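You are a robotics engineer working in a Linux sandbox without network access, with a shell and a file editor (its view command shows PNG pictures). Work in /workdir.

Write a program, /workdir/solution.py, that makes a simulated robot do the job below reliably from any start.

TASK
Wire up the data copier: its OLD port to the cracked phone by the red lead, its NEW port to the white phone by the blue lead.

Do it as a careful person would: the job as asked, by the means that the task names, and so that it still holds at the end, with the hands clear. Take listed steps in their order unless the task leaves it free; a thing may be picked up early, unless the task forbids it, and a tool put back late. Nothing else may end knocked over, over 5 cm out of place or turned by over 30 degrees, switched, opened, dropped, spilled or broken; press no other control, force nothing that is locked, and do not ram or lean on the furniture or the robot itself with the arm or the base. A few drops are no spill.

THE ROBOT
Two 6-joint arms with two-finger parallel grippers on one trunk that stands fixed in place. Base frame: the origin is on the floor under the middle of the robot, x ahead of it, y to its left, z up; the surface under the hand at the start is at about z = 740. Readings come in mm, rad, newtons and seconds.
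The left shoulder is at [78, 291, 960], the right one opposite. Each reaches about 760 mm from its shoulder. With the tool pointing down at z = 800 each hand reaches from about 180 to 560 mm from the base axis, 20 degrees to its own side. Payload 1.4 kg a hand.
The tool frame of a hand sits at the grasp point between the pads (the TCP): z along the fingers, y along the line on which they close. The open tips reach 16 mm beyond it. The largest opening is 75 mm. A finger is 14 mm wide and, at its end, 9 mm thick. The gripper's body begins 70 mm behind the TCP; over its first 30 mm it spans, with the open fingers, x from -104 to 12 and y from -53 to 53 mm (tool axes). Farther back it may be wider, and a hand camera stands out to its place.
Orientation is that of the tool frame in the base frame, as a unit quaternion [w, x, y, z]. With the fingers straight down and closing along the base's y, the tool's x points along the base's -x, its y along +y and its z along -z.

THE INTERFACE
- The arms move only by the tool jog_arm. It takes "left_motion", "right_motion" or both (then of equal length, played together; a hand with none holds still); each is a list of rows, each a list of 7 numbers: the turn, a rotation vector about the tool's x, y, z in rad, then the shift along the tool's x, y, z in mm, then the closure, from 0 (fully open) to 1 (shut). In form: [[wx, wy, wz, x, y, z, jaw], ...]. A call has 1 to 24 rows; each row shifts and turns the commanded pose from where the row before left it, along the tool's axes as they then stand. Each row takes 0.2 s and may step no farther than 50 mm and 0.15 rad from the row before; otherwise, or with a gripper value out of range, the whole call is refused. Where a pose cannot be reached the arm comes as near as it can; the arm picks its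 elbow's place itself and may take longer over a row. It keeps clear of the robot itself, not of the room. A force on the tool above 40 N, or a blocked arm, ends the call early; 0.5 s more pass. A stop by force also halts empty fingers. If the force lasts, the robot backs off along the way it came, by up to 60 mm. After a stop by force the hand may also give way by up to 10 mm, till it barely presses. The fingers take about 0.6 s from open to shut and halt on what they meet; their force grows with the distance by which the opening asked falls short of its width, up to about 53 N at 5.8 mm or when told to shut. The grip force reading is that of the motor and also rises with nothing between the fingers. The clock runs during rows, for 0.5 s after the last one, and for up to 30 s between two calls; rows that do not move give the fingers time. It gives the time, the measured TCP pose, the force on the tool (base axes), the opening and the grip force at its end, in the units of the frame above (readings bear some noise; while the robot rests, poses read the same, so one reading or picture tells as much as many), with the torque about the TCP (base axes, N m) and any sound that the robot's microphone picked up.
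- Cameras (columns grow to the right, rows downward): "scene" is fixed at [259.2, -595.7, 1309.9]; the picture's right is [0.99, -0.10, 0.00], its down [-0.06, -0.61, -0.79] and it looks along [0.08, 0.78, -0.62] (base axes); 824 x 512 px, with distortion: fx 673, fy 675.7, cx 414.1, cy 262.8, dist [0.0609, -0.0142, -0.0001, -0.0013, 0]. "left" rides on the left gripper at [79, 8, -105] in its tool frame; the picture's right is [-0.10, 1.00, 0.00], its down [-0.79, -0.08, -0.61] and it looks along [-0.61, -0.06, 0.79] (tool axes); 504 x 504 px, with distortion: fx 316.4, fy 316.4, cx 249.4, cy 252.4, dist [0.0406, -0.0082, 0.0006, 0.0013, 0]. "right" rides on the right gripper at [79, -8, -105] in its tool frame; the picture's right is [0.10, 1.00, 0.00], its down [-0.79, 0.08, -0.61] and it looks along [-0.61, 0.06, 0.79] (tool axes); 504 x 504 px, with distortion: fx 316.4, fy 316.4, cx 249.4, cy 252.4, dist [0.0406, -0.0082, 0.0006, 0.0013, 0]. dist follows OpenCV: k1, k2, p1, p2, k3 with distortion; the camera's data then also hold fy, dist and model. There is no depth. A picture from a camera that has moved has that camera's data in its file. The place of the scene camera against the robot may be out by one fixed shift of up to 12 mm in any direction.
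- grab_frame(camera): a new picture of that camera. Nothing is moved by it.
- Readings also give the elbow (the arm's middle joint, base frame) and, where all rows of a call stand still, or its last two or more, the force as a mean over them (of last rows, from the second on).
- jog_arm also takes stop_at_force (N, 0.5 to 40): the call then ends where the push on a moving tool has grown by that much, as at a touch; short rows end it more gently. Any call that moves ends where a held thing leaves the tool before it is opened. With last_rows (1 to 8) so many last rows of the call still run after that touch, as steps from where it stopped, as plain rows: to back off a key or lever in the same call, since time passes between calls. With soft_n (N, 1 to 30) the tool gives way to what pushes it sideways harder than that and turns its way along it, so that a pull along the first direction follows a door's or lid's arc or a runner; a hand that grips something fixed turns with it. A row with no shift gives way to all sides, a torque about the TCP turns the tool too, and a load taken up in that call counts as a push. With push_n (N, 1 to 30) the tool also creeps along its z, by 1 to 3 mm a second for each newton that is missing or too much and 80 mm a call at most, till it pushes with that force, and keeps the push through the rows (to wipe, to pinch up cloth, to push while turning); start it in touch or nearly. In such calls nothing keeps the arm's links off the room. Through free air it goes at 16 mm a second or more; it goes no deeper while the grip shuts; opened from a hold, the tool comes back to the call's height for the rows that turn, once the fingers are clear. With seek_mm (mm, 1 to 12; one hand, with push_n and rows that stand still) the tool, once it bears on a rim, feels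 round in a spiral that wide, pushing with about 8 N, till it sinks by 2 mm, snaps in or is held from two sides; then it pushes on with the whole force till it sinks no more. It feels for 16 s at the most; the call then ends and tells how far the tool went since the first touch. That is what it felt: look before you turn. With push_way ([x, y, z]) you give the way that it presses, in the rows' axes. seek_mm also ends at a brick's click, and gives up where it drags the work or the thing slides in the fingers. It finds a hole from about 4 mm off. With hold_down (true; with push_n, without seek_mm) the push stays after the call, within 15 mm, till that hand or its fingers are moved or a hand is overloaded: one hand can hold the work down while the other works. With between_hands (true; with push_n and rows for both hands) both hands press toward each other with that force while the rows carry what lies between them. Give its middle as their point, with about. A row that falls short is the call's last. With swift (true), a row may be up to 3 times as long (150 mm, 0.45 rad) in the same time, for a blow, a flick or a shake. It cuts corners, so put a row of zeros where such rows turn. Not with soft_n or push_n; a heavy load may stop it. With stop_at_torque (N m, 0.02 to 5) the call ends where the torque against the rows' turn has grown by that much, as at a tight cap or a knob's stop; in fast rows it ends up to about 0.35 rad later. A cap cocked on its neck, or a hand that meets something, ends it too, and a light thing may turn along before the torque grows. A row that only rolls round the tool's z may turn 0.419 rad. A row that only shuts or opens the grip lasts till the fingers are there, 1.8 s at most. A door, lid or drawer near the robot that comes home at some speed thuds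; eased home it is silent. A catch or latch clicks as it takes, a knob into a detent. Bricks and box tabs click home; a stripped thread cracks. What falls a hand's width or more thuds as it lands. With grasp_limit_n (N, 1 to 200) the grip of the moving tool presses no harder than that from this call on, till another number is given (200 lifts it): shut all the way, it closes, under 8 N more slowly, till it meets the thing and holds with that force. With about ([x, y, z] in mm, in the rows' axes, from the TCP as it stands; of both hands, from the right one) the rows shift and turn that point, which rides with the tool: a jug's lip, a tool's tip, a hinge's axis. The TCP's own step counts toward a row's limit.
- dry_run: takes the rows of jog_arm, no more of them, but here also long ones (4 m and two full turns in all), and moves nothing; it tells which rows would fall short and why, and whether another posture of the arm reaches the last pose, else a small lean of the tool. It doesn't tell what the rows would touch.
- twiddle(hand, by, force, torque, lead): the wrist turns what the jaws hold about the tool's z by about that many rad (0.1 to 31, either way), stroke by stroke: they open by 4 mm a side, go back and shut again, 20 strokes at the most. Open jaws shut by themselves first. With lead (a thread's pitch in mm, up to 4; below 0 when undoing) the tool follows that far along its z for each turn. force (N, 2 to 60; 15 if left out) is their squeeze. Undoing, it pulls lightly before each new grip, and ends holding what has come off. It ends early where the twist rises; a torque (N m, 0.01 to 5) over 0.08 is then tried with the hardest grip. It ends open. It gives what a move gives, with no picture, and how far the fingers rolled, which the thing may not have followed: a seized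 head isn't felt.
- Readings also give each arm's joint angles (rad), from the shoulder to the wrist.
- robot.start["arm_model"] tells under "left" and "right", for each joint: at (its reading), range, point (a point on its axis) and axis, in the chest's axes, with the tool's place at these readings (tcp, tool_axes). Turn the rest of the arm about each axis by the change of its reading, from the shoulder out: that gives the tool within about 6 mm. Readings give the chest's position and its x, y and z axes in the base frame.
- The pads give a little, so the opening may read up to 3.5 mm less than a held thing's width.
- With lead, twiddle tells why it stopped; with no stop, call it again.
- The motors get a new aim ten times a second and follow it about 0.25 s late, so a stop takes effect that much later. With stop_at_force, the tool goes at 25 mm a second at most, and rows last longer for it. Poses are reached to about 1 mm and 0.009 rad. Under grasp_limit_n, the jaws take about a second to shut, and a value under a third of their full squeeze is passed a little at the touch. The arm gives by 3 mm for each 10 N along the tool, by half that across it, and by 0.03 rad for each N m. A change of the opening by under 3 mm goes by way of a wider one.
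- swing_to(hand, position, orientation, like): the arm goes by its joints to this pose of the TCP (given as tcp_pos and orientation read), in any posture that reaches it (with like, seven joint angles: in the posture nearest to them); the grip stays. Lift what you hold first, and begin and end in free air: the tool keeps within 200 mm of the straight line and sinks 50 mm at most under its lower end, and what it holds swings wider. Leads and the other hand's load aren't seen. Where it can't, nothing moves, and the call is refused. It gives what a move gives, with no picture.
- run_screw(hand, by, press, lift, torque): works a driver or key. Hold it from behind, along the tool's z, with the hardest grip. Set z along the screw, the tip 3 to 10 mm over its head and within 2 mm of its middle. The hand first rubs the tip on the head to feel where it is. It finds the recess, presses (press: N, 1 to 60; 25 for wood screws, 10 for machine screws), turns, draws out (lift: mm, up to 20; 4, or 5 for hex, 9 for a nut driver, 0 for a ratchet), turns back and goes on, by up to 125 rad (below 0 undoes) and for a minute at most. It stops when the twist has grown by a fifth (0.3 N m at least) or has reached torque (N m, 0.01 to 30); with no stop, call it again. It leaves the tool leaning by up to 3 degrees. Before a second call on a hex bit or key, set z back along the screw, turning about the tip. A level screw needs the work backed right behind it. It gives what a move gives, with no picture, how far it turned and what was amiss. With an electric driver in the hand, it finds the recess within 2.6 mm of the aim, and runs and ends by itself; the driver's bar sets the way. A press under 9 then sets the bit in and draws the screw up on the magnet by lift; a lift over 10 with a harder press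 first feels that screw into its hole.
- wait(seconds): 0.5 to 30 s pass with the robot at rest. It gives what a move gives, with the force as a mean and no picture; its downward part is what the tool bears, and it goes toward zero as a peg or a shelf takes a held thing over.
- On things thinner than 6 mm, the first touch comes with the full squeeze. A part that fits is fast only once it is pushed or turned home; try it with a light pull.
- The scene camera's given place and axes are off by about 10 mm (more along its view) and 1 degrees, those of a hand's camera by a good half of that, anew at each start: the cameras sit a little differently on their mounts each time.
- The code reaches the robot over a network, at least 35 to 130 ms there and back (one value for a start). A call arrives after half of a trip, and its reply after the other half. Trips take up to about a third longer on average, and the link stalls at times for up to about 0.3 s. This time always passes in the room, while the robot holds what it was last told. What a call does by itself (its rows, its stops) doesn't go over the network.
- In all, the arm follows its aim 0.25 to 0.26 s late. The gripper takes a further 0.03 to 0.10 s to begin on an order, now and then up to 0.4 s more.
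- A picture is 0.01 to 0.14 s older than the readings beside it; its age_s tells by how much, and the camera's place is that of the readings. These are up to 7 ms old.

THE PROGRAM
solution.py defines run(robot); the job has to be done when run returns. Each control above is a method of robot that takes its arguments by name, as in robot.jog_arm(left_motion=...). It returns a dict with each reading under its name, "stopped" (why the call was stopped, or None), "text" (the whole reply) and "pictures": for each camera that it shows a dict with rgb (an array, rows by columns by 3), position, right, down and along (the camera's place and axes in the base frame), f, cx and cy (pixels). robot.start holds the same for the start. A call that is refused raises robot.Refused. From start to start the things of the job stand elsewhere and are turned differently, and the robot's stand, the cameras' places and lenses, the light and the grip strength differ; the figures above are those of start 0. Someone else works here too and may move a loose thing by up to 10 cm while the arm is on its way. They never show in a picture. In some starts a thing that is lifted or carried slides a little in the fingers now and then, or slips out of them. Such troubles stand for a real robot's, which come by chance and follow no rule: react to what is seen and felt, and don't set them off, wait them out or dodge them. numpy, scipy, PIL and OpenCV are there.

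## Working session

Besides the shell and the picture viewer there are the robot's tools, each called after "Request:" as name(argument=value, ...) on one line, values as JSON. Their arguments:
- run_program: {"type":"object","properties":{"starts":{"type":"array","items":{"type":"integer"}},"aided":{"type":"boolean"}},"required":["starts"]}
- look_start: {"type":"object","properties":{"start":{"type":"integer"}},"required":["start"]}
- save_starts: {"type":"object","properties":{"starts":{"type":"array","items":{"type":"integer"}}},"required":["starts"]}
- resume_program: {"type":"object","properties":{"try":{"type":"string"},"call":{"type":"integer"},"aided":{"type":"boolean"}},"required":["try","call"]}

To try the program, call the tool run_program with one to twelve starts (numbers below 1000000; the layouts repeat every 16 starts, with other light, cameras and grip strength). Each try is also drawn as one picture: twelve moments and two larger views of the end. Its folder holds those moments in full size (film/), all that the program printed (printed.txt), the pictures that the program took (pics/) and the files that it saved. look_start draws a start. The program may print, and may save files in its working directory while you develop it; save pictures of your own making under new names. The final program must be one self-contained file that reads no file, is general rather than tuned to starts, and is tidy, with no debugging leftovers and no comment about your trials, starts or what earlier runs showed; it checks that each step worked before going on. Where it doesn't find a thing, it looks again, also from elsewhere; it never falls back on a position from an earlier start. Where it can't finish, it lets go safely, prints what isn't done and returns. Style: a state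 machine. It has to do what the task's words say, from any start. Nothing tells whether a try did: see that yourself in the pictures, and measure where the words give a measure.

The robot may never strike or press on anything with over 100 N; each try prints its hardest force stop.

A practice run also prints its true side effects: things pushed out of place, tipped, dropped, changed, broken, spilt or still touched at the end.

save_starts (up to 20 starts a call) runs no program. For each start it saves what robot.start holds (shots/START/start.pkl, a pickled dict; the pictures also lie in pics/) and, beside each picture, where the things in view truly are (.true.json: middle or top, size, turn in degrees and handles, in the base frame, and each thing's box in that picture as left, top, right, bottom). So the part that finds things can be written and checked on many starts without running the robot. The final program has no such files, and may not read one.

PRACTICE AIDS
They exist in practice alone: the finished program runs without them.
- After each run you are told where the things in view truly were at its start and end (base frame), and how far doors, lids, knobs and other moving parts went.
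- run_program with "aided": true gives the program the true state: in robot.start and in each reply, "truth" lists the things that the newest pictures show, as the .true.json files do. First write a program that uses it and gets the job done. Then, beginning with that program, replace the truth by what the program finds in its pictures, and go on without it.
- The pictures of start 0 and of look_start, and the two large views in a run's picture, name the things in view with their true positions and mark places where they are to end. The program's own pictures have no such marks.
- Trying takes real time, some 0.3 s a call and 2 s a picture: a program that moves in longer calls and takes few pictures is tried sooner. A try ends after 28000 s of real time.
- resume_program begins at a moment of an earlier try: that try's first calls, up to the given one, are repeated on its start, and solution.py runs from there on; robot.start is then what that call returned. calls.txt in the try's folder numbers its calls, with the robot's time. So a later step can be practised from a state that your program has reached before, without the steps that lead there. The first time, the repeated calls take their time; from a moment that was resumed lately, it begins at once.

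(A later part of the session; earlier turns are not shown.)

```bash
cd /workdir && cat geom.py arm.py models.py
```

```text
import cv2
import numpy as np
from scipy.spatial.transform import Rotation as Rot

TABLE_Z = 740.0
DEGREE = np.pi / 180


def rotation(vector):
    return cv2.Rodrigues(np.asarray(vector, float))[0]


def frame(position=(0, 0, 0), axes=np.eye(3)):
    pose = np.eye(4)
    pose[:3, :3], pose[:3, 3] = axes, position
    return pose


def axes_from(rows):
    """The rotation whose x, y and z axes are nearest to these three vectors."""
    return Rot.from_matrix(np.array(rows, float).T).as_matrix()


def inverse(pose):
    return frame(-pose[:3, :3].T @ pose[:3, 3], pose[:3, :3].T)


def apply(pose, points):
    return np.asarray(points, float) @ pose[:3, :3].T + pose[:3, 3]


def nudge(pose, step):
    """The pose shifted by step[:3] and turned by step[3:], both in its own axes."""
    return pose @ frame(step[:3], rotation(step[3:]))


def offset(pose, other):
    """The step that nudges pose into other."""
    between = inverse(pose) @ other
    return np.r_[between[:3, 3], Rot.from_matrix(between[:3, :3]).as_rotvec()]


def level(x, y, z, yaw):
    return frame((x, y, z), rotation((0, 0, yaw)))


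def yaw_of(pose):
    return float(np.arctan2(pose[1, 0], pose[0, 0]))


def raised(pose, height):
    return frame((0, 0, height)) @ pose


def apart(pose, other):
    """How far apart two poses are, seen from above."""
    return np.linalg.norm(pose[:2, 3] - other[:2, 3])
from geom import *


class Chain:
    """Forward and inverse kinematics of one arm."""

    def __init__(self, start, side):
        model = start['arm_model'][side]
        chest = frame(start['chest position'], axes_from(start['chest axes']))
        self.live = [i for i, (low, high) in enumerate(model['range']) if high > low]
        self.points = apply(chest, np.array(model['point'])[self.live])
        self.axes = np.array(model['axis'])[self.live] @ chest[:3, :3].T
        self.axes /= np.linalg.norm(self.axes, axis=1)[:, None]
        self.zero = np.array(model['at'])[self.live]
        self.limits = np.array(model['range'])[self.live]
        self.tool = chest @ frame(model['tcp'], axes_from(model['tool_axes']))

    def walk(self, joints):
        """The tool's pose, and a point and the direction of each joint's axis."""
        moved, points, axes = np.eye(4), [], []
        for point, axis, angle in zip(self.points, self.axes, joints - self.zero):
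            points.append(apply(moved, point))
            axes.append(moved[:3, :3] @ axis)
            turn = rotation(axis * angle)
            moved = moved @ frame(point - turn @ point, turn)
        return moved @ self.tool, np.array(points), np.array(axes)

    def pose(self, joints):
        return self.walk(joints)[0]

    def jacobian(self, joints):
        """The tool's pose and its motion, in its own axes, for each joint's turn."""
        tool, points, axes = self.walk(joints)
        return tool, np.hstack([np.cross(axes, tool[:3, 3] - points) @ tool[:3, :3], axes @ tool[:3, :3]]).T

    def facing(self, point):
        """A middling posture whose arm points toward this place."""
        now, wanted = self.tool[:2, 3] - self.points[0, :2], point[:2] - self.points[0, :2]
        turn = np.arctan2(now[0] * wanted[1] - now[1] * wanted[0], now @ wanted)
        return np.array([self.zero[0] + turn * self.axes[0, 2], 0.6, 1.6, 0.5, 1.57, 0.0])

    def solve(self, target):
        """The joints that bring the tool to this pose, and how far they miss it."""
        joints, scale = self.facing(target[:3, 3]), np.array([1, 1, 1, 200, 200, 200])
        for _ in range(30):
            tool, slopes = self.jacobian(joints)
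            error, slopes = offset(tool, target) * scale, slopes * scale[:, None]
            if np.abs(error).max() < 0.01:
                break
            step = np.linalg.solve(slopes.T @ slopes + 25 * np.eye(6), slopes.T @ error)
            joints += step * min(1, 0.3 / np.abs(step).max())
        return joints, float(np.abs(error).max())
from geom import *
from collections import namedtuple
from itertools import product
from scipy.spatial import ConvexHull

TABLE, UNKNOWN, METAL, BLACK, SCREEN, WHITE, RED, BLUE, FINGER, IGNORE = range(10)  # the finishes of surfaces

# A plug is held `grip` behind its shoulder. Fingers that close askew squeeze it forward by `creep` times the sine.
PlugKind = namedtuple('PlugKind', 'length width height shell_length shell_width shell_height grip creep')
WIDE = PlugKind(30, 17, 9, 10, 12, 4.5, 21, 11)
SMALL = PlugKind(26, 13, 8, 8, 8.3, 2.6, 11, 0)

Plug = namedtuple('Plug', 'kind colour device port partner')
PLUGS = {
    'wide red plug': Plug(WIDE, RED, 'copier', (0, 32, 38.8), 'small red plug'),  # the OLD port
    'small red plug': Plug(SMALL, RED, 'cracked phone', (0, 0, 33.7), 'wide red plug'),
    'wide blue plug': Plug(WIDE, BLUE, 'copier', (0, -32, 38.8), 'small blue plug'),  # the NEW port
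    'small blue plug': Plug(SMALL, BLUE, 'white phone', (0, 0, 33.7), 'wide blue plug'),
}
DEVICES = ('copier', 'cracked phone', 'white phone')
SIDES = ('left', 'right')


class Solid:
    """A convex part of a thing; weight tells how much its outline counts in a fit."""

    def __init__(self, vertices, finish, weight=1.0):
        self.vertices, self.finish, self.weight = np.asarray(vertices, float), finish, weight
        self.planes = np.unique(ConvexHull(self.vertices).equations.round(5), axis=0)


def span(middle, half):
    return middle - half, middle + half


def box(xs, ys, zs, corner=0.0, bevel=0.0, upright=2):
    """Vertices of a box, its edges along one axis rounded by corner, the others by bevel."""
    spans = np.sort(np.array([xs, ys, zs], float), axis=1)
    a, b = [axis for axis in range(3) if axis != upright]
    arc = np.linspace(0, np.pi / 2, 4 if corner > 3 else 3 if corner else 1)
    rings = [(bevel, 0), (0.29 * bevel, 0.29 * bevel), (0, bevel)] if bevel else [(0, 0)]
    points = []
    for (inset, drop), k, i, j, angle in product(rings, (0, 1), (0, 1), (0, 1), arc):
        point = np.full(3, spans[upright, k] + (1 - 2 * k) * drop)
        point[a] = spans[a, i] + (1 - 2 * i) * (corner - (corner - inset) * np.cos(angle))
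        point[b] = spans[b, j] + (1 - 2 * j) * (corner - (corner - inset) * np.sin(angle))
        points.append(point)
    return np.array(points)


def rod(first_x, first_radius, last_x, last_radius):
    """Vertices of a cone's stump along x."""
    return [(x, radius * np.cos(turn), radius * np.sin(turn))
            for x, radius in ((first_x, first_radius), (last_x, last_radius)) for turn in np.arange(10) * np.pi / 5]


def copier_solids():
    """Origin: on the table under the middle of the port face; x points into the device."""
    solids = [Solid(box((0, 88.8), span(0, 64.8), (0, 59.9), 1.5, 1.5), BLACK, 0.5),
              Solid(box((-0.05, 0), span(0, 63.4), (2.0, 58.6)), WHITE)]
    for y, colour in ((32, RED), (-32, BLUE)):
        solids += [Solid(box((-0.1, 0), span(y, 25.0), (21.1, 56.6), 2.8, upright=0), colour),
                   Solid(box((-0.15, 0), span(y, 22.9), (23.2, 54.5), 1.5, upright=0), WHITE),
                   Solid(box((-0.2, 0), span(y, 6.7), span(38.8, 2.9)), BLACK, 3),
                   Solid(box((-0.2, 0), span(y, 15), (3.5, 20.2)), IGNORE, 0),
                   Solid(box((3.7, 29.3), span(y, 24.7), (59.9, 60), 2.5), colour)]
    return solids


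def phone_solids(finish):
    """A phone in its holder. Origin: on the table under its port; x points into the phone."""
    solids = [Solid(box((6.5, 153.6), span(0, 45.5), (0, 6.2)), METAL, 0.3),
              Solid(box((14.5, 140), span(0, 29.5), (6.2, 27.2)), BLACK),
              Solid(box((0, 155.5), span(0, 37.8), (27.2, 40.6), 9.9, 1.5), finish),
              Solid(box((3.8, 149.8), span(0, 34.1), (40.6, 40.7)), SCREEN)]
    if finish == BLACK:
        solids += [Solid(box((-0.1, 0), span(0, 5.8), span(33.7, 3.0)), WHITE, 3),
                   Solid(box((-0.2, 0), span(0, 4.3), span(33.7, 1.3)), BLACK, 3)]
    else:
        solids += [Solid(box((-0.2, 0), span(0, 5.0), span(33.7, 1.85)), BLACK, 5)]
    for side in (1, -1):
        solids += [Solid(box((66.3, 104.8), (side * 38.2, side * 44.7), (6.2, 37.3)), BLACK),
                   Solid(box((69.4, 91.3), (side * 45.5, side * 67.7), (0, 3.2)), METAL)]
    return solids


def plate_solids():
    """The plate on which the arms stand, in the chest's frame; its front is cut into pieces that fit into a view."""
    heights = (-166, -102)
    front = [Solid(box((145, 162), span(y, 35), heights), BLACK, 0.3) for y in range(-385, 420, 70)]
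    return [Solid(box((-160, 145), span(0, 420), heights), BLACK, 0)] + front


def plug_solids(kind, colour):
    """Body, metal shell, sleeve and cord. Origin: the middle of the shoulder; x points to the tip."""
    body = box((-kind.length, 0), span(0, kind.width / 2), span(0, kind.height / 2), 2.4, 2.4, upright=0)
    shell = box((0, kind.shell_length), span(0, kind.shell_width / 2), span(0, kind.shell_height / 2))
    return [Solid(body, colour), Solid(shell, METAL, 0.3),
            Solid(rod(-kind.length, 3.3, -kind.length - 8, 2.5), colour, 0.5),
            Solid(rod(-kind.length - 8, 2.6, -kind.length - 14, 3.0), colour, 0)]


def hand_solids(opening):
    """The gripper's body and the fingers, from sections (z, rear x, front x, thickness), in the tool frame."""
    sections = [(16, 7, -5.3, 2.7), (-11, 7, -26, 7.4), (-55, 7, -57, 25.2), (-58, 7, -104, 25)]
    solids = [Solid(box((-104, 12), (-65, 65), (-110, -55)), IGNORE, 0)]
    for side, (i, weight) in product((1, -1), enumerate((1, 0.3, 0))):
        corners = [(x, side * (opening / 2 + y), z) for z, rear, front, thickness in sections[i:i + 2]
                   for x in (rear, front) for y in (0, thickness)]
        solids.append(Solid(corners, FINGER, weight))
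    return solids


SOLIDS = {'plate': plate_solids(), 'copier': copier_solids(),
          'cracked phone': phone_solids(BLACK), 'white phone': phone_solids(WHITE),
          **{name: plug_solids(plug.kind, plug.colour) for name, plug in PLUGS.items()}}
```

```bash
cd /workdir && cat vis.py world.py
```

```text
from models import *

TABLE_COLOUR = np.array([99, 131, 106], np.float32)  # pictures are balanced so that the green table looks like this


def contrast_table():
    """For each pair of finishes, the mix of R, G and B that is higher on the first."""
    grey, mix = (1 / 3, 1 / 3, 1 / 3), np.zeros((10, 10, 3))
    rules = [([WHITE, METAL], [BLACK, FINGER], grey),
             ([WHITE], [SCREEN], grey),
             ([UNKNOWN], [FINGER], grey),
             ([TABLE], [METAL, WHITE, SCREEN], (-0.8, 1.3, -0.5)),
             ([TABLE], [BLACK, FINGER], (-0.5, 1.2, -0.2)),
             ([RED], [TABLE, UNKNOWN, METAL, BLACK, SCREEN, WHITE, FINGER, BLUE], (0.6, -0.4, -0.2)),
             ([BLUE], [TABLE, UNKNOWN, METAL, BLACK, SCREEN, WHITE, FINGER], (-0.4, -0.35, 0.75))]
    for firsts, seconds, weights in rules:
        for first, second in product(firsts, seconds):
            mix[first, second], mix[second, first] = weights, np.negative(weights)
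    return mix


CONTRAST = contrast_table()


class Picture:
    """A camera's picture, freed of distortion and colour cast, with masks of what is red and what is blue."""

    def __init__(self, shot):
        lens = np.array([[shot['f'], 0, shot['cx']], [0, shot.get('fy', shot['f']), shot['cy']], [0, 0, 1.0]])
        self.focal, self.centre = lens[[0, 1], [0, 1]], lens[:2, 2]
        self.size = np.array(shot['rgb'].shape[1::-1])
        self.told = frame(shot['position'], axes_from([shot['right'], shot['down'], shot['along']]))
        distortion = np.asarray(shot.get('dist', [0] * 5), float)
        maps = cv2.initUndistortRectifyMap(lens, distortion, None, lens, tuple(self.size), cv2.CV_32FC1)
        rgb = cv2.remap(np.asarray(shot['rgb'], np.float32), *maps, cv2.INTER_CUBIC, borderMode=cv2.BORDER_REPLICATE)
        self.rgb = cv2.GaussianBlur(rgb, (0, 0), 0.6)
        red, green, blue = cv2.split(self.rgb)
        table = (green > 1.12 * red) & (green > 1.05 * blue) & (green > 25)
        if table.mean() > 0.03:
            self.rgb *= TABLE_COLOUR / np.median(self.rgb[table], axis=0)
        red, green, blue = cv2.split(self.rgb)
        self.masks = {RED: (red > 1.65 * green + 8) & (red > 1.65 * blue + 8),
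                      BLUE: (blue > 1.5 * red + 8) & (blue > 1.22 * green + 6)}

    def project(self, points):
        return points[:, :2] / points[:, 2:] * self.focal + self.centre

    def rays(self, pixels):
        pixels = np.asarray(pixels, float).reshape(-1, 2)
        return np.c_[(pixels - self.centre) / self.focal, np.ones(len(pixels))]

    def sample(self, pixels):
        pixels = pixels.astype(np.float32)
        return cv2.remap(self.rgb, pixels[..., 0], pixels[..., 1], cv2.INTER_LINEAR, borderMode=cv2.BORDER_REPLICATE)


def cast(picture, camera, things, pixels):
    """What each pixel should show: the index of the thing and of its solid, its finish and its depth."""
    rays = picture.rays(pixels)
    sink = -(rays @ camera[2, :3])
    depth = np.where(sink > 0.02, (camera[2, 3] - TABLE_Z + 0.3) / np.maximum(sink, 0.02), 1e5)
    finish = np.where(depth < 1e5, TABLE, UNKNOWN)
    owner = np.full((len(rays), 2), -1)
    for t, (solids, pose) in enumerate(things):
        to_thing = inverse(pose) @ camera
        to_camera, ways = inverse(to_thing), rays @ to_thing[:3, :3].T
        for s, solid in enumerate(solids):
            corners, near = apply(to_camera, solid.vertices), np.arange(len(rays))
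            if corners[:, 2].max() < 1:
                continue
            if corners[:, 2].min() > 1:
                outline = picture.project(corners)
                near = np.flatnonzero(((pixels >= outline.min(0)) & (pixels <= outline.max(0))).all(1))
            slope = ways[near] @ solid.planes[:, :3].T
            reach = -(solid.planes @ to_thing[:, 3]) / np.where(slope == 0, 1e-9, slope)
            enter, leave = np.where(slope < 0, reach, 0).max(1), np.where(slope >= 0, reach, 1e6).min(1)
            hit = (enter <= leave) & (enter < depth[near])
            depth[near[hit]], finish[near[hit]], owner[near[hit]] = enter[hit], solid.finish, (t, s)
    return owner, finish, depth


def rim(picture, to_camera, solid, spacing):
    """Points along a solid's outline, a row for each: its place on the solid, its pixel and its normal."""
    corners = apply(to_camera, solid.vertices)
    if not solid.weight or corners[:, 2].min() < 15:
        return np.zeros((0, 7))
    flat = picture.project(corners)
    ring = cv2.convexHull(flat.astype(np.float32), returnPoints=False).ravel()
    after = np.roll(ring, -1)
    sides = flat[after] - flat[ring]
    lengths = np.maximum(np.linalg.norm(sides, axis=1), 1e-6)
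    ends = np.cumsum(lengths)
    marks = np.arange(spacing / 2, min(ends[-1], 4000), spacing)
    k = np.searchsorted(ends, marks)
    share = 1 - (ends[k] - marks) / lengths[k]
    first, last = share * corners[ring[k], 2], (1 - share) * corners[after[k], 2]
    share = (first / (first + last))[:, None]
    local = solid.vertices[ring[k]] * (1 - share) + solid.vertices[after[k]] * share
    return np.c_[local, picture.project(apply(to_camera, local)), sides[k, ::-1] * (1, -1) / lengths[k, None]]


def outline_points(picture, camera, things, wanted, spacing):
    """Points on the visible outlines of the wanted things, with the contrast that each should show."""
    found = [np.zeros((0, 10))]
    for t in wanted:
        solids, pose = things[t]
        for s, solid in enumerate(solids):
            rows = rim(picture, inverse(camera) @ pose, solid, spacing)
            found.append(np.c_[rows, np.tile([t, s, solid.weight], (len(rows), 1))])
    found = np.vstack(found)
    found = found[((found[:, 3:5] > 4) & (found[:, 3:5] < picture.size - 5)).all(1)]
    local, pixel, normal, source, weight = np.split(found, [3, 5, 7, 9], axis=1)
    along, count = normal[:, ::-1] * (1, -1), len(found)
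    probes = [(-0.3, 0), (0.3, 0), (0.3, 1.5), (0.3, -1.5), (3, 0), (-3, 0)]  # pixels outward and sideways
    owner, finish, depth = cast(picture, camera, things, np.vstack([pixel + a * normal + b * along for a, b in probes]))
    owner, finish, depth = owner.reshape(6, count, 2), finish.reshape(6, count), depth.reshape(6, count)
    finish[(finish == TABLE) & (depth > depth[0] + 260)] = UNKNOWN
    mix, thing = CONTRAST[finish[0], finish[1]], owner[:, :, 0]
    keep = (owner[0] == source).all(1) & mix.any(1) & (finish[2] == finish[1]) & (finish[3] == finish[1])
    keep &= ~((thing != thing[0]) & (thing >= 0) & (depth < depth[0] - 3)).any(0)
    columns, rows = pixel.round().astype(int).T
    for colour, mask in picture.masks.items():
        cord_nearby = cv2.dilate(mask.astype(np.uint8), np.ones((5, 5), np.uint8))[rows, columns] > 0
        keep &= ~cord_nearby | (finish == colour).any(0)
    weight = weight[:, 0] * np.where((finish[4] != finish[1]) | (finish[5] != finish[0]), 0.4, 1)
    points = dict(local=local, pixel=pixel, normal=normal, thing=thing[0], weight=weight, mix=mix)
    return {key: values[keep] for key, values in points.items()}


def find_edges(picture, points, reach):
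    """For each outline point, how far along its normal the edge lies, and how sure that is."""
    steps, normal = np.arange(-reach - 1, reach + 1.01, 0.5), points['normal']
    line = points['pixel'][:, None] + steps[None, :, None] * normal[:, None]
    along = (normal[:, ::-1] * (1, -1))[:, None]
    colours = (picture.sample(line) + picture.sample(line + along) + picture.sample(line - along)) / 3
    profile = np.einsum('nkc,nc->nk', colours, points['mix'])
    fall, steps = profile[:, :-2] - profile[:, 2:], steps[1:-1]
    peak = (fall[:, 1:-1] >= fall[:, :-2]) & (fall[:, 1:-1] > fall[:, 2:])
    score = np.where(peak, np.clip(fall[:, 1:-1], 0, 25), 0) * np.exp(-(steps[1:-1] / reach) ** 2)
    k, n = score.argmax(1) + 1, np.arange(len(fall))
    before, top, after = fall[n, k - 1], fall[n, k], fall[n, k + 1]
    shift = steps[k] + 0.25 * (before - after) / np.minimum(before - 2 * top + after, -1e-6)
    sure = np.where(score.max(1) > 0, np.clip((top - 2.0) / 6.0, 0, 1), 0)
    return np.where(sure > 0, shift, 0), sure


def edge_slopes(picture, points_in_camera, normal):
    """How the edge's place along its normal changes as the point moves in the camera's axes."""
    (x, y, z), (u, v) = points_in_camera.T, (normal * picture.focal).T
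    return np.c_[u / z, v / z, -(u * x + v * y) / z ** 2]


def best_shift(picture, points, reach):
    """The shift in the picture, by up to reach pixels, at which the outline fits best."""
    smooth, pad = cv2.GaussianBlur(picture.rgb, (0, 0), 1.2), int(reach)
    across, down = (np.pad(cv2.Sobel(smooth, -1, *order, scale=0.125), ((pad, pad), (pad, pad), (0, 0)))
                    for order in ((1, 0), (0, 1)))
    normals, mixes = points['normal'].astype(np.float32), points['mix'].astype(np.float32)
    total = np.zeros((2 * pad + 1, 2 * pad + 1), np.float32)
    for (u, v), (nx, ny), mix in zip(points['pixel'].round().astype(int), normals, mixes):
        window = np.s_[v:v + 2 * pad + 1, u:u + 2 * pad + 1]
        dx, dy = across[window] @ mix, down[window] @ mix
        total += np.clip(-(dx * nx + dy * ny) - np.abs(dx * ny - dy * nx), 0, 5)
    v, u = np.unravel_index(total.argmax(), total.shape)
    return np.array([u - pad, v - pad])
from vis import *
from arm import *
import copy

ARM_PARTS = [(side, part) for side in SIDES for part in ('joints', 'base', 'play', 'mount')]
BLOCKS = {name: np.arange(6 * i, 6 * i + 6) for i, name in enumerate([*ARM_PARTS, *SOLIDS])}


def spread(mm, degrees):
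    """Standard deviations of a pose, from one or three numbers each for shift and turn."""
    return np.r_[np.broadcast_to(mm, 3), np.broadcast_to(degrees, 3) * DEGREE]


PLAY = spread(1.2, 0.25)


def carry_over(pose):
    """Turns a small step of a frame into the step of another that sits at pose within it."""
    back = inverse(pose)
    matrix = np.kron(np.eye(2), back[:3, :3])
    matrix[:3, 3:] = np.cross(back[:3, 3], back[:3, :3].T).T
    return matrix


def told_pose(reply, side):
    w, x, y, z = reply[side + '_orientation']
    return frame(reply[side + '_tcp_pos'], Rot.from_quat([x, y, z, w]).as_matrix())


class World:
    """One Kalman filter over the arms' errors, the cameras' mounts and the poses of the things.

    The pose of the held plug is kept in the frame of the tool at work, all others in the base frame.
    """

    stiff = None  # if set, the cords of seated plugs are obstacles only for this length

    def __init__(self, start):
        self.chains = {side: Chain(start, side) for side in SIDES}
        self.side, self.held, self.seated, self.last_tool = 'right', None, set(), None
        self.poses, self.joints, self.joint_errors, self.openings = {}, {}, {}, {}
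        self.doubt = np.eye(6 * len(BLOCKS))
        self.place('plate', frame(start['chest position']), spread(2, 0.1))
        for side, arm in self.chains.items():
            self.joints[side], self.joint_errors[side] = arm.zero, np.zeros(6)
            self.forget((side, 'joints'), np.full(6, 2.5 * DEGREE))
            self.place((side, 'base'), frame(arm.points[0]), spread(8, 1.5))
            self.place((side, 'play'), np.eye(4), PLAY)
            mount = inverse(told_pose(start, side)) @ Picture(start['pictures'][side]).told
            self.place((side, 'mount'), mount, spread((5, 5, 9), 0.6))
            self.follow(side, start)

    def copy(self):
        """A twin on which a guess can be tried."""
        twin = copy.copy(self)
        twin.poses, twin.joint_errors, twin.doubt = dict(self.poses), dict(self.joint_errors), self.doubt.copy()
        return twin

    def adopt(self, twin):
        vars(self).update(vars(twin))

    def forget(self, name, sigma):
        self.doubt[BLOCKS[name]] = self.doubt[:, BLOCKS[name]] = 0
        self.loosen(name, sigma)

    def loosen(self, name, sigma):
        self.doubt[BLOCKS[name], BLOCKS[name]] += sigma ** 2

    def place(self, name, pose, sigma):
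        self.poses[name] = pose
        self.forget(name, sigma)

    def follow(self, side, reply):
        """Takes in an arm's readings; the farther it went, the less its last play tells."""
        joints = np.array(reply[side + '_joint angles'])[self.chains[side].live]
        kept, play = 0.9 * np.exp(-np.abs(joints - self.joints[side]).max() / 0.3), (side, 'play')
        self.joints[side], self.openings[side] = joints, reply[side + '_width']
        self.poses[play] = nudge(np.eye(4), kept * offset(np.eye(4), self.poses[play]))
        self.doubt[BLOCKS[play]] *= kept
        self.doubt[:, BLOCKS[play]] *= kept
        self.loosen(play, PLAY * np.sqrt(1 - kept ** 2))

    def stand(self, side):
        """How the arm truly stands against its model."""
        return self.poses[side, 'base'] @ frame(-self.chains[side].points[0])

    def tool(self, side=None, joints=None):
        """The true pose of a tool, by default of the one at work and as it now stands."""
        side = side or self.side
        joints = self.joints[side] if joints is None else joints
        return self.stand(side) @ self.chains[side].pose(joints + self.joint_errors[side]) @ self.poses[side, 'play']

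    def camera(self):
        return self.tool() @ self.poses[self.side, 'mount']

    def pose(self, name):
        return self.tool() @ self.poses[name] if name == self.held else self.poses[name]

    def port(self, name):
        """The pose of this plug when it is home."""
        return self.poses[PLUGS[name].device] @ frame(PLUGS[name].port)

    def joints_for(self, side, tool):
        """The joint readings at which the tool truly has this pose, and how far they miss it."""
        joints, miss = self.chains[side].solve(inverse(self.stand(side)) @ tool @ inverse(self.poses[side, 'play']))
        return joints - self.joint_errors[side], miss

    def scene(self):
        """The names of the known things, and their solids and poses."""
        names = [name for name in SOLIDS if name in self.poses]
        things = [(SOLIDS[name], self.pose(name)) for name in names]
        return names + ['hand'], things + [(hand_solids(self.openings[self.side]), self.tool())]

    def outline(self, picture, wanted, spacing):
        names, things = self.scene()
        indices = [names.index(name) for name in wanted if name in names]
        points = outline_points(picture, self.camera(), things, indices, spacing)
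        points['name'] = np.array(names)[points['thing']]
        return points

    def slopes(self, picture, points):
        """How each outline point moves along its normal with each number of the filter."""
        side, tool, to_camera = self.side, self.tool(), inverse(self.camera())
        by_tool = np.zeros((6, len(self.doubt)))
        by_tool[:, BLOCKS[side, 'joints']] = self.chains[side].jacobian(self.joints[side] + self.joint_errors[side])[1]
        by_tool[:, BLOCKS[side, 'base']] = carry_over(inverse(self.poses[side, 'base']) @ tool)
        by_tool[:, BLOCKS[side, 'play']] = np.eye(6)
        by_arm = carry_over(self.poses[side, 'mount']) @ by_tool
        slopes = np.zeros((len(points['name']), len(self.doubt)))
        for name in sorted(set(points['name'])):
            mine = np.flatnonzero(points['name'] == name)
            pose = to_camera @ (tool if name == 'hand' else self.pose(name))
            seen = apply(pose, points['local'][mine])
            slope = edge_slopes(picture, seen, points['normal'][mine])
            by_camera = -np.c_[slope, np.cross(seen, slope)]
            if name not in ('hand', self.held):
                slopes[mine] = by_camera @ by_arm
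            slopes[np.ix_(mine, BLOCKS[side, 'mount'])] = by_camera
            if name != 'hand':
                slope = slope @ pose[:3, :3]
                slopes[np.ix_(mine, BLOCKS[name])] = np.c_[slope, np.cross(points['local'][mine], slope)]
        return slopes

    def shift(self, step):
        for side in SIDES:
            self.joint_errors[side] = self.joint_errors[side] + step[BLOCKS[side, 'joints']]
        for name in self.poses:
            self.poses[name] = nudge(self.poses[name], step[BLOCKS[name]])

    def fit(self, picture, wanted, search=0, reaches=(5, 3, 2, 2)):
        """Fits the outlines of the wanted things to the picture; gives their weight and the share that fits.

        With search, the outline is first shifted as a whole by up to that many pixels. A plug is
        fitted alone, with the camera held still, and its blurred rim may be wider or narrower all round.
        """
        alone = wanted[0] in PLUGS
        free = BLOCKS[wanted[0]] if alone else np.arange(BLOCKS[DEVICES[-1]][-1] + 1)
        prior = np.eye(len(free) + 1) * (4 if alone else 1e6)
        prior[:-1, :-1] = np.linalg.inv(self.doubt[np.ix_(free, free)])
        gone, whole = np.zeros(len(prior)), np.zeros(len(self.doubt))
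        for reach in ([None] if search else []) + list(reaches):
            points = self.outline(picture, wanted, (2.0 if alone else 3.0) if reach else 5.0)
            if len(points['name']) < 8:
                return 0.0, 0.0
            if reach:
                errors, sure = find_edges(picture, points, reach)
            else:
                errors, sure, reach = points['normal'] @ best_shift(picture, points, search), 1.0, 10
            slopes, step = np.c_[self.slopes(picture, points)[:, free], np.ones(len(errors))], np.zeros(len(gone))
            for turn in range(5):
                outlier = ((errors - slopes @ step) / (0.3 * reach)) ** 2 if turn else 0
                weights = points['weight'] * sure / (1 + outlier) / (0.5 * reach) ** 2
                knowledge = prior + slopes.T @ (slopes * weights[:, None])
                step = np.linalg.solve(knowledge, slopes.T @ (weights * errors) - prior @ gone)
            gone[:-1] += step[:-1]
            whole[free] = step[:-1]
            self.shift(whole)
        self.doubt[np.ix_(free, free)] = np.linalg.inv(knowledge)[:-1, :-1]
        fits = (np.abs(errors - slopes @ step) < 1.0) & (sure > 0.3)
        trace.last = points, errors - slopes @ step, sure
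        return float(points['weight'].sum()), float(np.average(fits, weights=points['weight']))
```

```bash
cd /workdir && cat sight.py rig.py
```

```text
from world import *

LYING = spread((5, 5, 0.7), (5, 3, 12))
IN_PORT = spread((3, 0.5, 0.5), 1.5)
IN_HAND = spread(1.5, 0.5)
SLID = spread((6, 1.5, 6), 0.7)


def on_height(picture, camera, pixels, z):
    """Where the rays through these pixels meet a level plane."""
    ways = picture.rays(pixels) @ camera[:3, :3].T
    return camera[:3, 3] + ways * ((z - camera[2, 3]) / np.minimum(ways[:, 2], -1e-3))[:, None]


def silhouette(picture, pose, solids):
    """A mask of the pixels that these solids cover, at this pose in the camera's frame."""
    mask = np.zeros(picture.size[::-1], np.uint8)
    for solid in solids:
        corners = apply(pose, solid.vertices)
        if corners[:, 2].min() > 5:
            cv2.fillConvexPoly(mask, cv2.convexHull((picture.project(corners) * 8).round().astype(np.int32)), 1, shift=3)
    return mask > 0


def copier_guesses(picture, camera):
    """Poses of the copier that would explain its red OLD and blue NEW label side by side, the best first."""
    cell, found = 4.0, []
    grid = np.stack([*np.mgrid[-120:121, -120:121] * cell, np.full((241, 241), 60.0)], axis=-1)
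    for yaw in np.arange(36) * np.pi / 18:
        table = level(450, -80, TABLE_Z, yaw)
        seen = apply(inverse(camera) @ table, grid.reshape(-1, 3))
        pixels = np.where(seen[:, 2:] > 50, picture.project(seen), -9).reshape(241, 241, 2).astype(np.float32)
        red, blue = (cv2.blur(cv2.remap(picture.masks[colour].astype(np.float32), pixels, None, cv2.INTER_LINEAR), (13, 7))
                     for colour in (RED, BLUE))
        pairs = np.roll(red, -8, axis=1) * np.roll(blue, 8, axis=1)
        best = np.unravel_index(pairs.argmax(), pairs.shape)
        found.append((pairs[best], table @ frame((grid[best][0] - 16.5, grid[best][1], 0))))
    guesses = []
    for score, pose in sorted(found, key=lambda guess: -guess[0]):
        if score > 0.04 and all(np.linalg.norm(offset(pose, other) * (1, 1, 0, 0, 0, 50)) > 35 for other in guesses):
            guesses.append(pose)
    return guesses[:3]


def best_guess(world, picture, name, poses, sigma, search=0, reaches=(6, 4, 3, 2, 2)):
    """Fits a thing from each of these poses; gives the best score and the world that goes with it."""
    best = 0.0, world
    for pose in poses:
        twin = world.copy()
        twin.place(name, pose, sigma)
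        weight, share = twin.fit(picture, [name], search, reaches)
        best = max(best, (share * weight / (weight + 3), twin), key=lambda tried: tried[0])
    return best


def sight_hand(world, picture):
    """Finds how the camera truly sits on its hand from the outline of the fingers; tells whether that worked."""
    mount, tried = (world.side, 'mount'), []
    for depth in (0, 7, -7, 14, -14, 21, -21):
        twin = world.copy()
        twin.poses[mount] = world.poses[mount] @ frame((0, 0, depth))
        tried.append((twin.fit(picture, ['hand'], 55, (10, 6, 4, 3, 2, 2))[1], twin))
    share, twin = max(tried, key=lambda guess: guess[0])
    trace('hand', world.side, share, deg(offset(world.poses[mount], twin.poses[mount])))
    if share > 0.7:
        world.adopt(twin)
    return share > 0.7


def sight_devices(world, picture):
    """Finds the devices that are not yet known: the copier by its labels, the phones in the row beside it."""
    if 'copier' not in world.poses:
        guesses = copier_guesses(picture, world.camera())
        score, twin = best_guess(world, picture, 'copier', guesses, spread((30, 30, 0.01), (0.01, 0.01, 6)), 10, (8, 6, 4, 3, 2, 2))
        trace('copier', score)
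        if score < 0.55:
            return
        world.adopt(twin)
    for way in (1, -1):
        row = [world.poses['copier'] @ frame((0, way * y, 0)) for y in range(135, 300, 50)]
        known = [name for name in DEVICES[1:] if name in world.poses]
        if any(way * offset(world.poses['copier'], world.poses[name])[1] > 0 for name in known):
            continue
        tried = {name: best_guess(world, picture, name, row, spread((15, 25, 0.01), (0.01, 0.01, 2)), 25, (4, 3, 2, 2))
                 for name in DEVICES[1:]}
        name = max(tried, key=lambda name: tried[name][0])
        trace(name, [round(t[0], 2) for t in tried.values()], name in tried[name][1].poses and deg(offset(tried[name][1].poses['copier'], tried[name][1].poses[name])))
        if name not in known and tried[name][0] > max(0.6, min(score for score, _ in tried.values()) + 0.1):
            world.adopt(tried[name][1])


def sight_plate(world, picture):
    """Measures where the edge of the arms' plate runs against the devices."""
    twin = world.copy()
    weight, share = twin.fit(picture, ['plate'], 35, (10, 5, 3, 2))
    trace('plate', weight, share, (inverse(world.poses['plate']) @ world.poses['copier'])[:2, 3], (inverse(twin.poses['plate']) @ twin.poses['copier'])[:2, 3])
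    if weight > 5 and share > 0.6:
        world.adopt(twin)


def register(world, picture):
    """Finds the camera's true pose from the devices; tells whether that worked.

    If the readings mislead, they are trusted less and less, and the pose at the last picture is tried as well.
    """
    play = world.side, 'play'
    for name in DEVICES:
        world.loosen(name, spread((0.15, 0.15, 0), (0, 0, 0.05)))
    points = world.outline(picture, DEVICES, 8.0)
    if points['weight'].sum() < 10:
        return False
    slopes = world.slopes(picture, points)
    guesses = [(surprise, world.tool()) for surprise in (0, 4, 10)]
    if world.last_tool is not None and np.linalg.norm(offset(world.last_tool, world.tool())) < 25:
        guesses.insert(2, (3, world.last_tool))
    best = 0.5, None
    for surprise, tool in guesses:
        twin = world.copy()
        twin.poses[play] = world.poses[play] @ inverse(world.tool()) @ tool
        twin.loosen(play, surprise * PLAY)
        doubt = np.sqrt(np.percentile(np.sum(slopes @ twin.doubt * slopes, axis=1), 80))
        search = np.clip(2.5 * doubt, 6, 90)
        weight, share = twin.fit(picture, DEVICES, search, (12, 8, 5, 3, 2, 2) if search > 20 else (5, 3, 2, 2))
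        trace.fit = round(search), round(weight), round(share, 2)
        if surprise: trace('  surprise', surprise, trace.fit, best[0])
        best = max(best, (share - 0.2 * bool(surprise), twin), key=lambda tried: tried[0])
        if best[0] > 0.65:
            break
    if best[1]:
        world.adopt(best[1])
        world.last_tool = world.tool()
    if not best[1]: trace('not registered', trace.fit)
    return bool(best[1])


def plug_patches(world, picture, colour):
    """The mask of a lead's colour, and the middles of those patches that are too thick for its cord."""
    camera, mask = world.camera(), picture.masks[colour].copy()
    printed = [solid for solid in SOLIDS['copier'] if solid.finish in (RED, BLUE, IGNORE)]
    mask &= ~silhouette(picture, inverse(camera) @ world.poses['copier'], printed)
    for name in world.seated:
        mask &= ~silhouette(picture, inverse(camera) @ world.poses[name], SOLIDS[name])
    depth = (on_height(picture, camera, np.c_[columns, rows], TABLE_Z + 5) - camera[:3, 3]) @ camera[:3, 2]
    radius = cv2.distanceTransform(mask.astype(np.uint8), cv2.DIST_L2, 5)[rows, columns] * depth / picture.focal[0]
    thick = np.zeros(mask.shape, np.uint8)
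    thick[rows, columns] = (radius > 4.0) & (depth < 480)
    middles = cv2.connectedComponentsWithStats(cv2.dilate(thick, np.ones((3, 3), np.uint8)))[3]
    return mask, middles[1:]


def lying_guesses(world, picture, name, mask, pixel):
    """The two poses on the table in which the plug best explains the patch at this pixel."""
    kind, camera, solids = PLUGS[name].kind, world.camera(), SOLIDS[name]
    middle, scored = on_height(picture, camera, pixel, TABLE_Z + kind.height / 2)[0], []
    for yaw in np.arange(24) * np.pi / 12:
        pose = level(*middle, yaw) @ frame((kind.length / 2, 0, 0))
        body, shell, tail = (silhouette(picture, inverse(camera) @ pose, part) for part in (solids[:1], solids[1:2], solids[2:]))
        cover = [np.count_nonzero(mask & part) / (np.count_nonzero(part) + 3) for part in (body, tail & ~body, shell & ~body)]
        scored.append((cover[0] + 0.3 * cover[1] - 0.2 * cover[2], pose))
    return [pose for score, pose in sorted(scored, key=lambda guess: -guess[0])[:2] if score > 0.6]


def in_view(world, picture, name):
    """Whether the whole plug lies within the picture."""
    corners = apply(inverse(world.camera()) @ world.pose(name), np.vstack([solid.vertices for solid in SOLIDS[name][:3]]))
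    pixels = picture.project(corners)
    return corners[:, 2].min() > 20 and pixels.min() > 4 and (pixels < picture.size - 5).all()


def sight_lying(world, picture, colour):
    """Finds the plugs of a lead that lie on the table; gives the names of those that were seen well."""
    loose = [name for name, plug in PLUGS.items() if plug.colour == colour and name not in (world.held, *world.seated)]
    bare = world.copy()
    for name in loose:
        bare.poses.pop(name, None)
    mask, patches = plug_patches(bare, picture, colour)
    found = {}
    for pixel in patches:
        tried = [(*best_guess(bare, picture, name, lying_guesses(bare, picture, name, mask, pixel), LYING), name) for name in loose]
        score, twin, name = max(tried, key=lambda guess: guess[0])
        if score > 0.3: trace(' patch', pixel.round(), [(n, round(s, 2)) for s, _, n in tried])
        if score > found.get(name, (0.66,))[0] and in_view(twin, picture, name):
            found[name] = score, twin.poses[name]
    for name, (_, pose) in found.items():
        world.place(name, pose, LYING)
        trace.plug(world, name)
    return set(found)


def sight_near(world, picture, name, pose, sigma, search=0):
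    """Fits a plug that should be near this pose; tells whether it is there."""
    score, twin = best_guess(world, picture, name, [pose], sigma, search, (4, 3, 2, 2))
    trace.score = round(score, 2)
    if score > 0.62:
        world.adopt(twin)
    return score > 0.62


def sight_held(world, picture, hold):
    """Fits the held plug where it sat in the fingers, or nearby if it has plainly slid; tells whether it is seen."""
    score, twin = best_guess(world, picture, world.held, [hold], IN_HAND, 0, (4, 3, 2, 2))
    if score < 0.7:
        other, slid = best_guess(world, picture, world.held, [hold], SLID, 15, (4, 3, 2, 2))
        if other > max(0.7, score + 0.2):
            score, twin = other, slid
    trace.score = round(score, 2)
    if score > 0.62:
        world.adopt(twin)
    return score > 0.62
from plan import *

STIFFNESS = np.array([80, 80, 80, 11, 11, 11]) * 1000.0  # of the joints, N mm for each rad


class Setback(Exception):
    """A step did not work as it should."""


class Hand:
    """One arm. Its moves are given as true poses and sent as rows along straight lines of its joints."""

    def __init__(self, robot, world, side):
        self.robot, self.world, self.side, self.chain = robot, world, side, world.chains[side]
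        self.command, self.lag = world.joints[side], np.zeros(6)
        self.jaw, self.heard = 0.0, ''

    @property
    def joints(self):
        return self.world.joints[self.side]

    @property
    def width(self):
        return self.world.openings[self.side]

    def play(self, way, pace):
        """Sends the command through these joints, by pace mm a row at most; gives the reason if it was stopped."""
        poses = [self.chain.pose(self.command)]
        for first, last in zip([self.command] + way, way):
            line = [self.chain.pose(joints) for joints in np.linspace(first, last, 9)]
            steps = np.array([offset(a, b) for a, b in zip(line, line[1:])])
            rows = 8 * max(np.linalg.norm(steps[:, :3], axis=1).max() / pace, np.linalg.norm(steps[:, 3:], axis=1).max() / 0.13)
            poses += [self.chain.pose(joints) for joints in np.linspace(first, last, int(rows) + 2)[1:]]
        rows = [[*map(float, np.roll(offset(a, b), 3)), self.jaw] for a, b in zip(poses, poses[1:])]
        self.command = way[-1]
        for first in range(0, len(rows), 24):
            reply = self.robot.jog_arm(**{self.side + '_motion': rows[first:first + 24]})
            self.world.follow(self.side, reply)
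            self.heard += str(reply.get('heard', ''))
            if reply['stopped']:
                self.command, self.lag = self.joints, np.zeros(6)
                return reply['stopped']
            if 'out of reach' in reply['text']:
                self.command = self.joints + self.lag
                return 'out of reach' if first + 24 < len(rows) else None
        return None

    def set_opening(self, opening):
        self.jaw = float(1 - opening / 75)
        self.play([self.command] * 2, 10)

    def travel(self, goal, pace=35):
        """Goes to these joints through free air."""
        way = route(self.world, self.side, goal, max(self.width, 75 * (1 - self.jaw)))
        if way is None:
            raise Setback('there is no clear way')
        self.lag = np.zeros(6)
        stopped = self.play(way, pace)
        trace('travel', self.side, trace.route, 'err', deg(offset(self.world.tool(self.side, goal), self.world.tool(self.side))))
        if stopped:
            raise Setback('the arm was stopped on its way')
        if np.linalg.norm(offset(self.chain.pose(goal), self.chain.pose(self.joints)) * (1, 1, 1, 200, 200, 200)) > 14:
            self.command = self.joints

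    def go(self, tool, pace=35):
        self.travel(self.world.joints_for(self.side, tool)[0], pace)

    def command_for(self, tool, force=(0, 0, 0), point=(0, 0, 0)):
        """The command under which the soft joints hold the tool at this pose while a point of it pushes."""
        joints = self.world.joints_for(self.side, tool)[0]
        slopes = self.chain.jacobian(joints + self.world.joint_errors[self.side])[1]
        force = tool[:3, :3].T @ force
        low, high = self.chain.limits.T
        return np.clip(joints + self.lag + slopes.T @ np.r_[force, np.cross(point, force)] / STIFFNESS, low, high)

    def steer(self, tool, pace=8):
        """Makes a short move in free air, and learns by how much the joints trail their command."""
        stopped = self.play([self.command_for(tool)], pace)
        self.lag = np.clip(self.command - self.joints, -0.08, 0.08)
        return stopped
```

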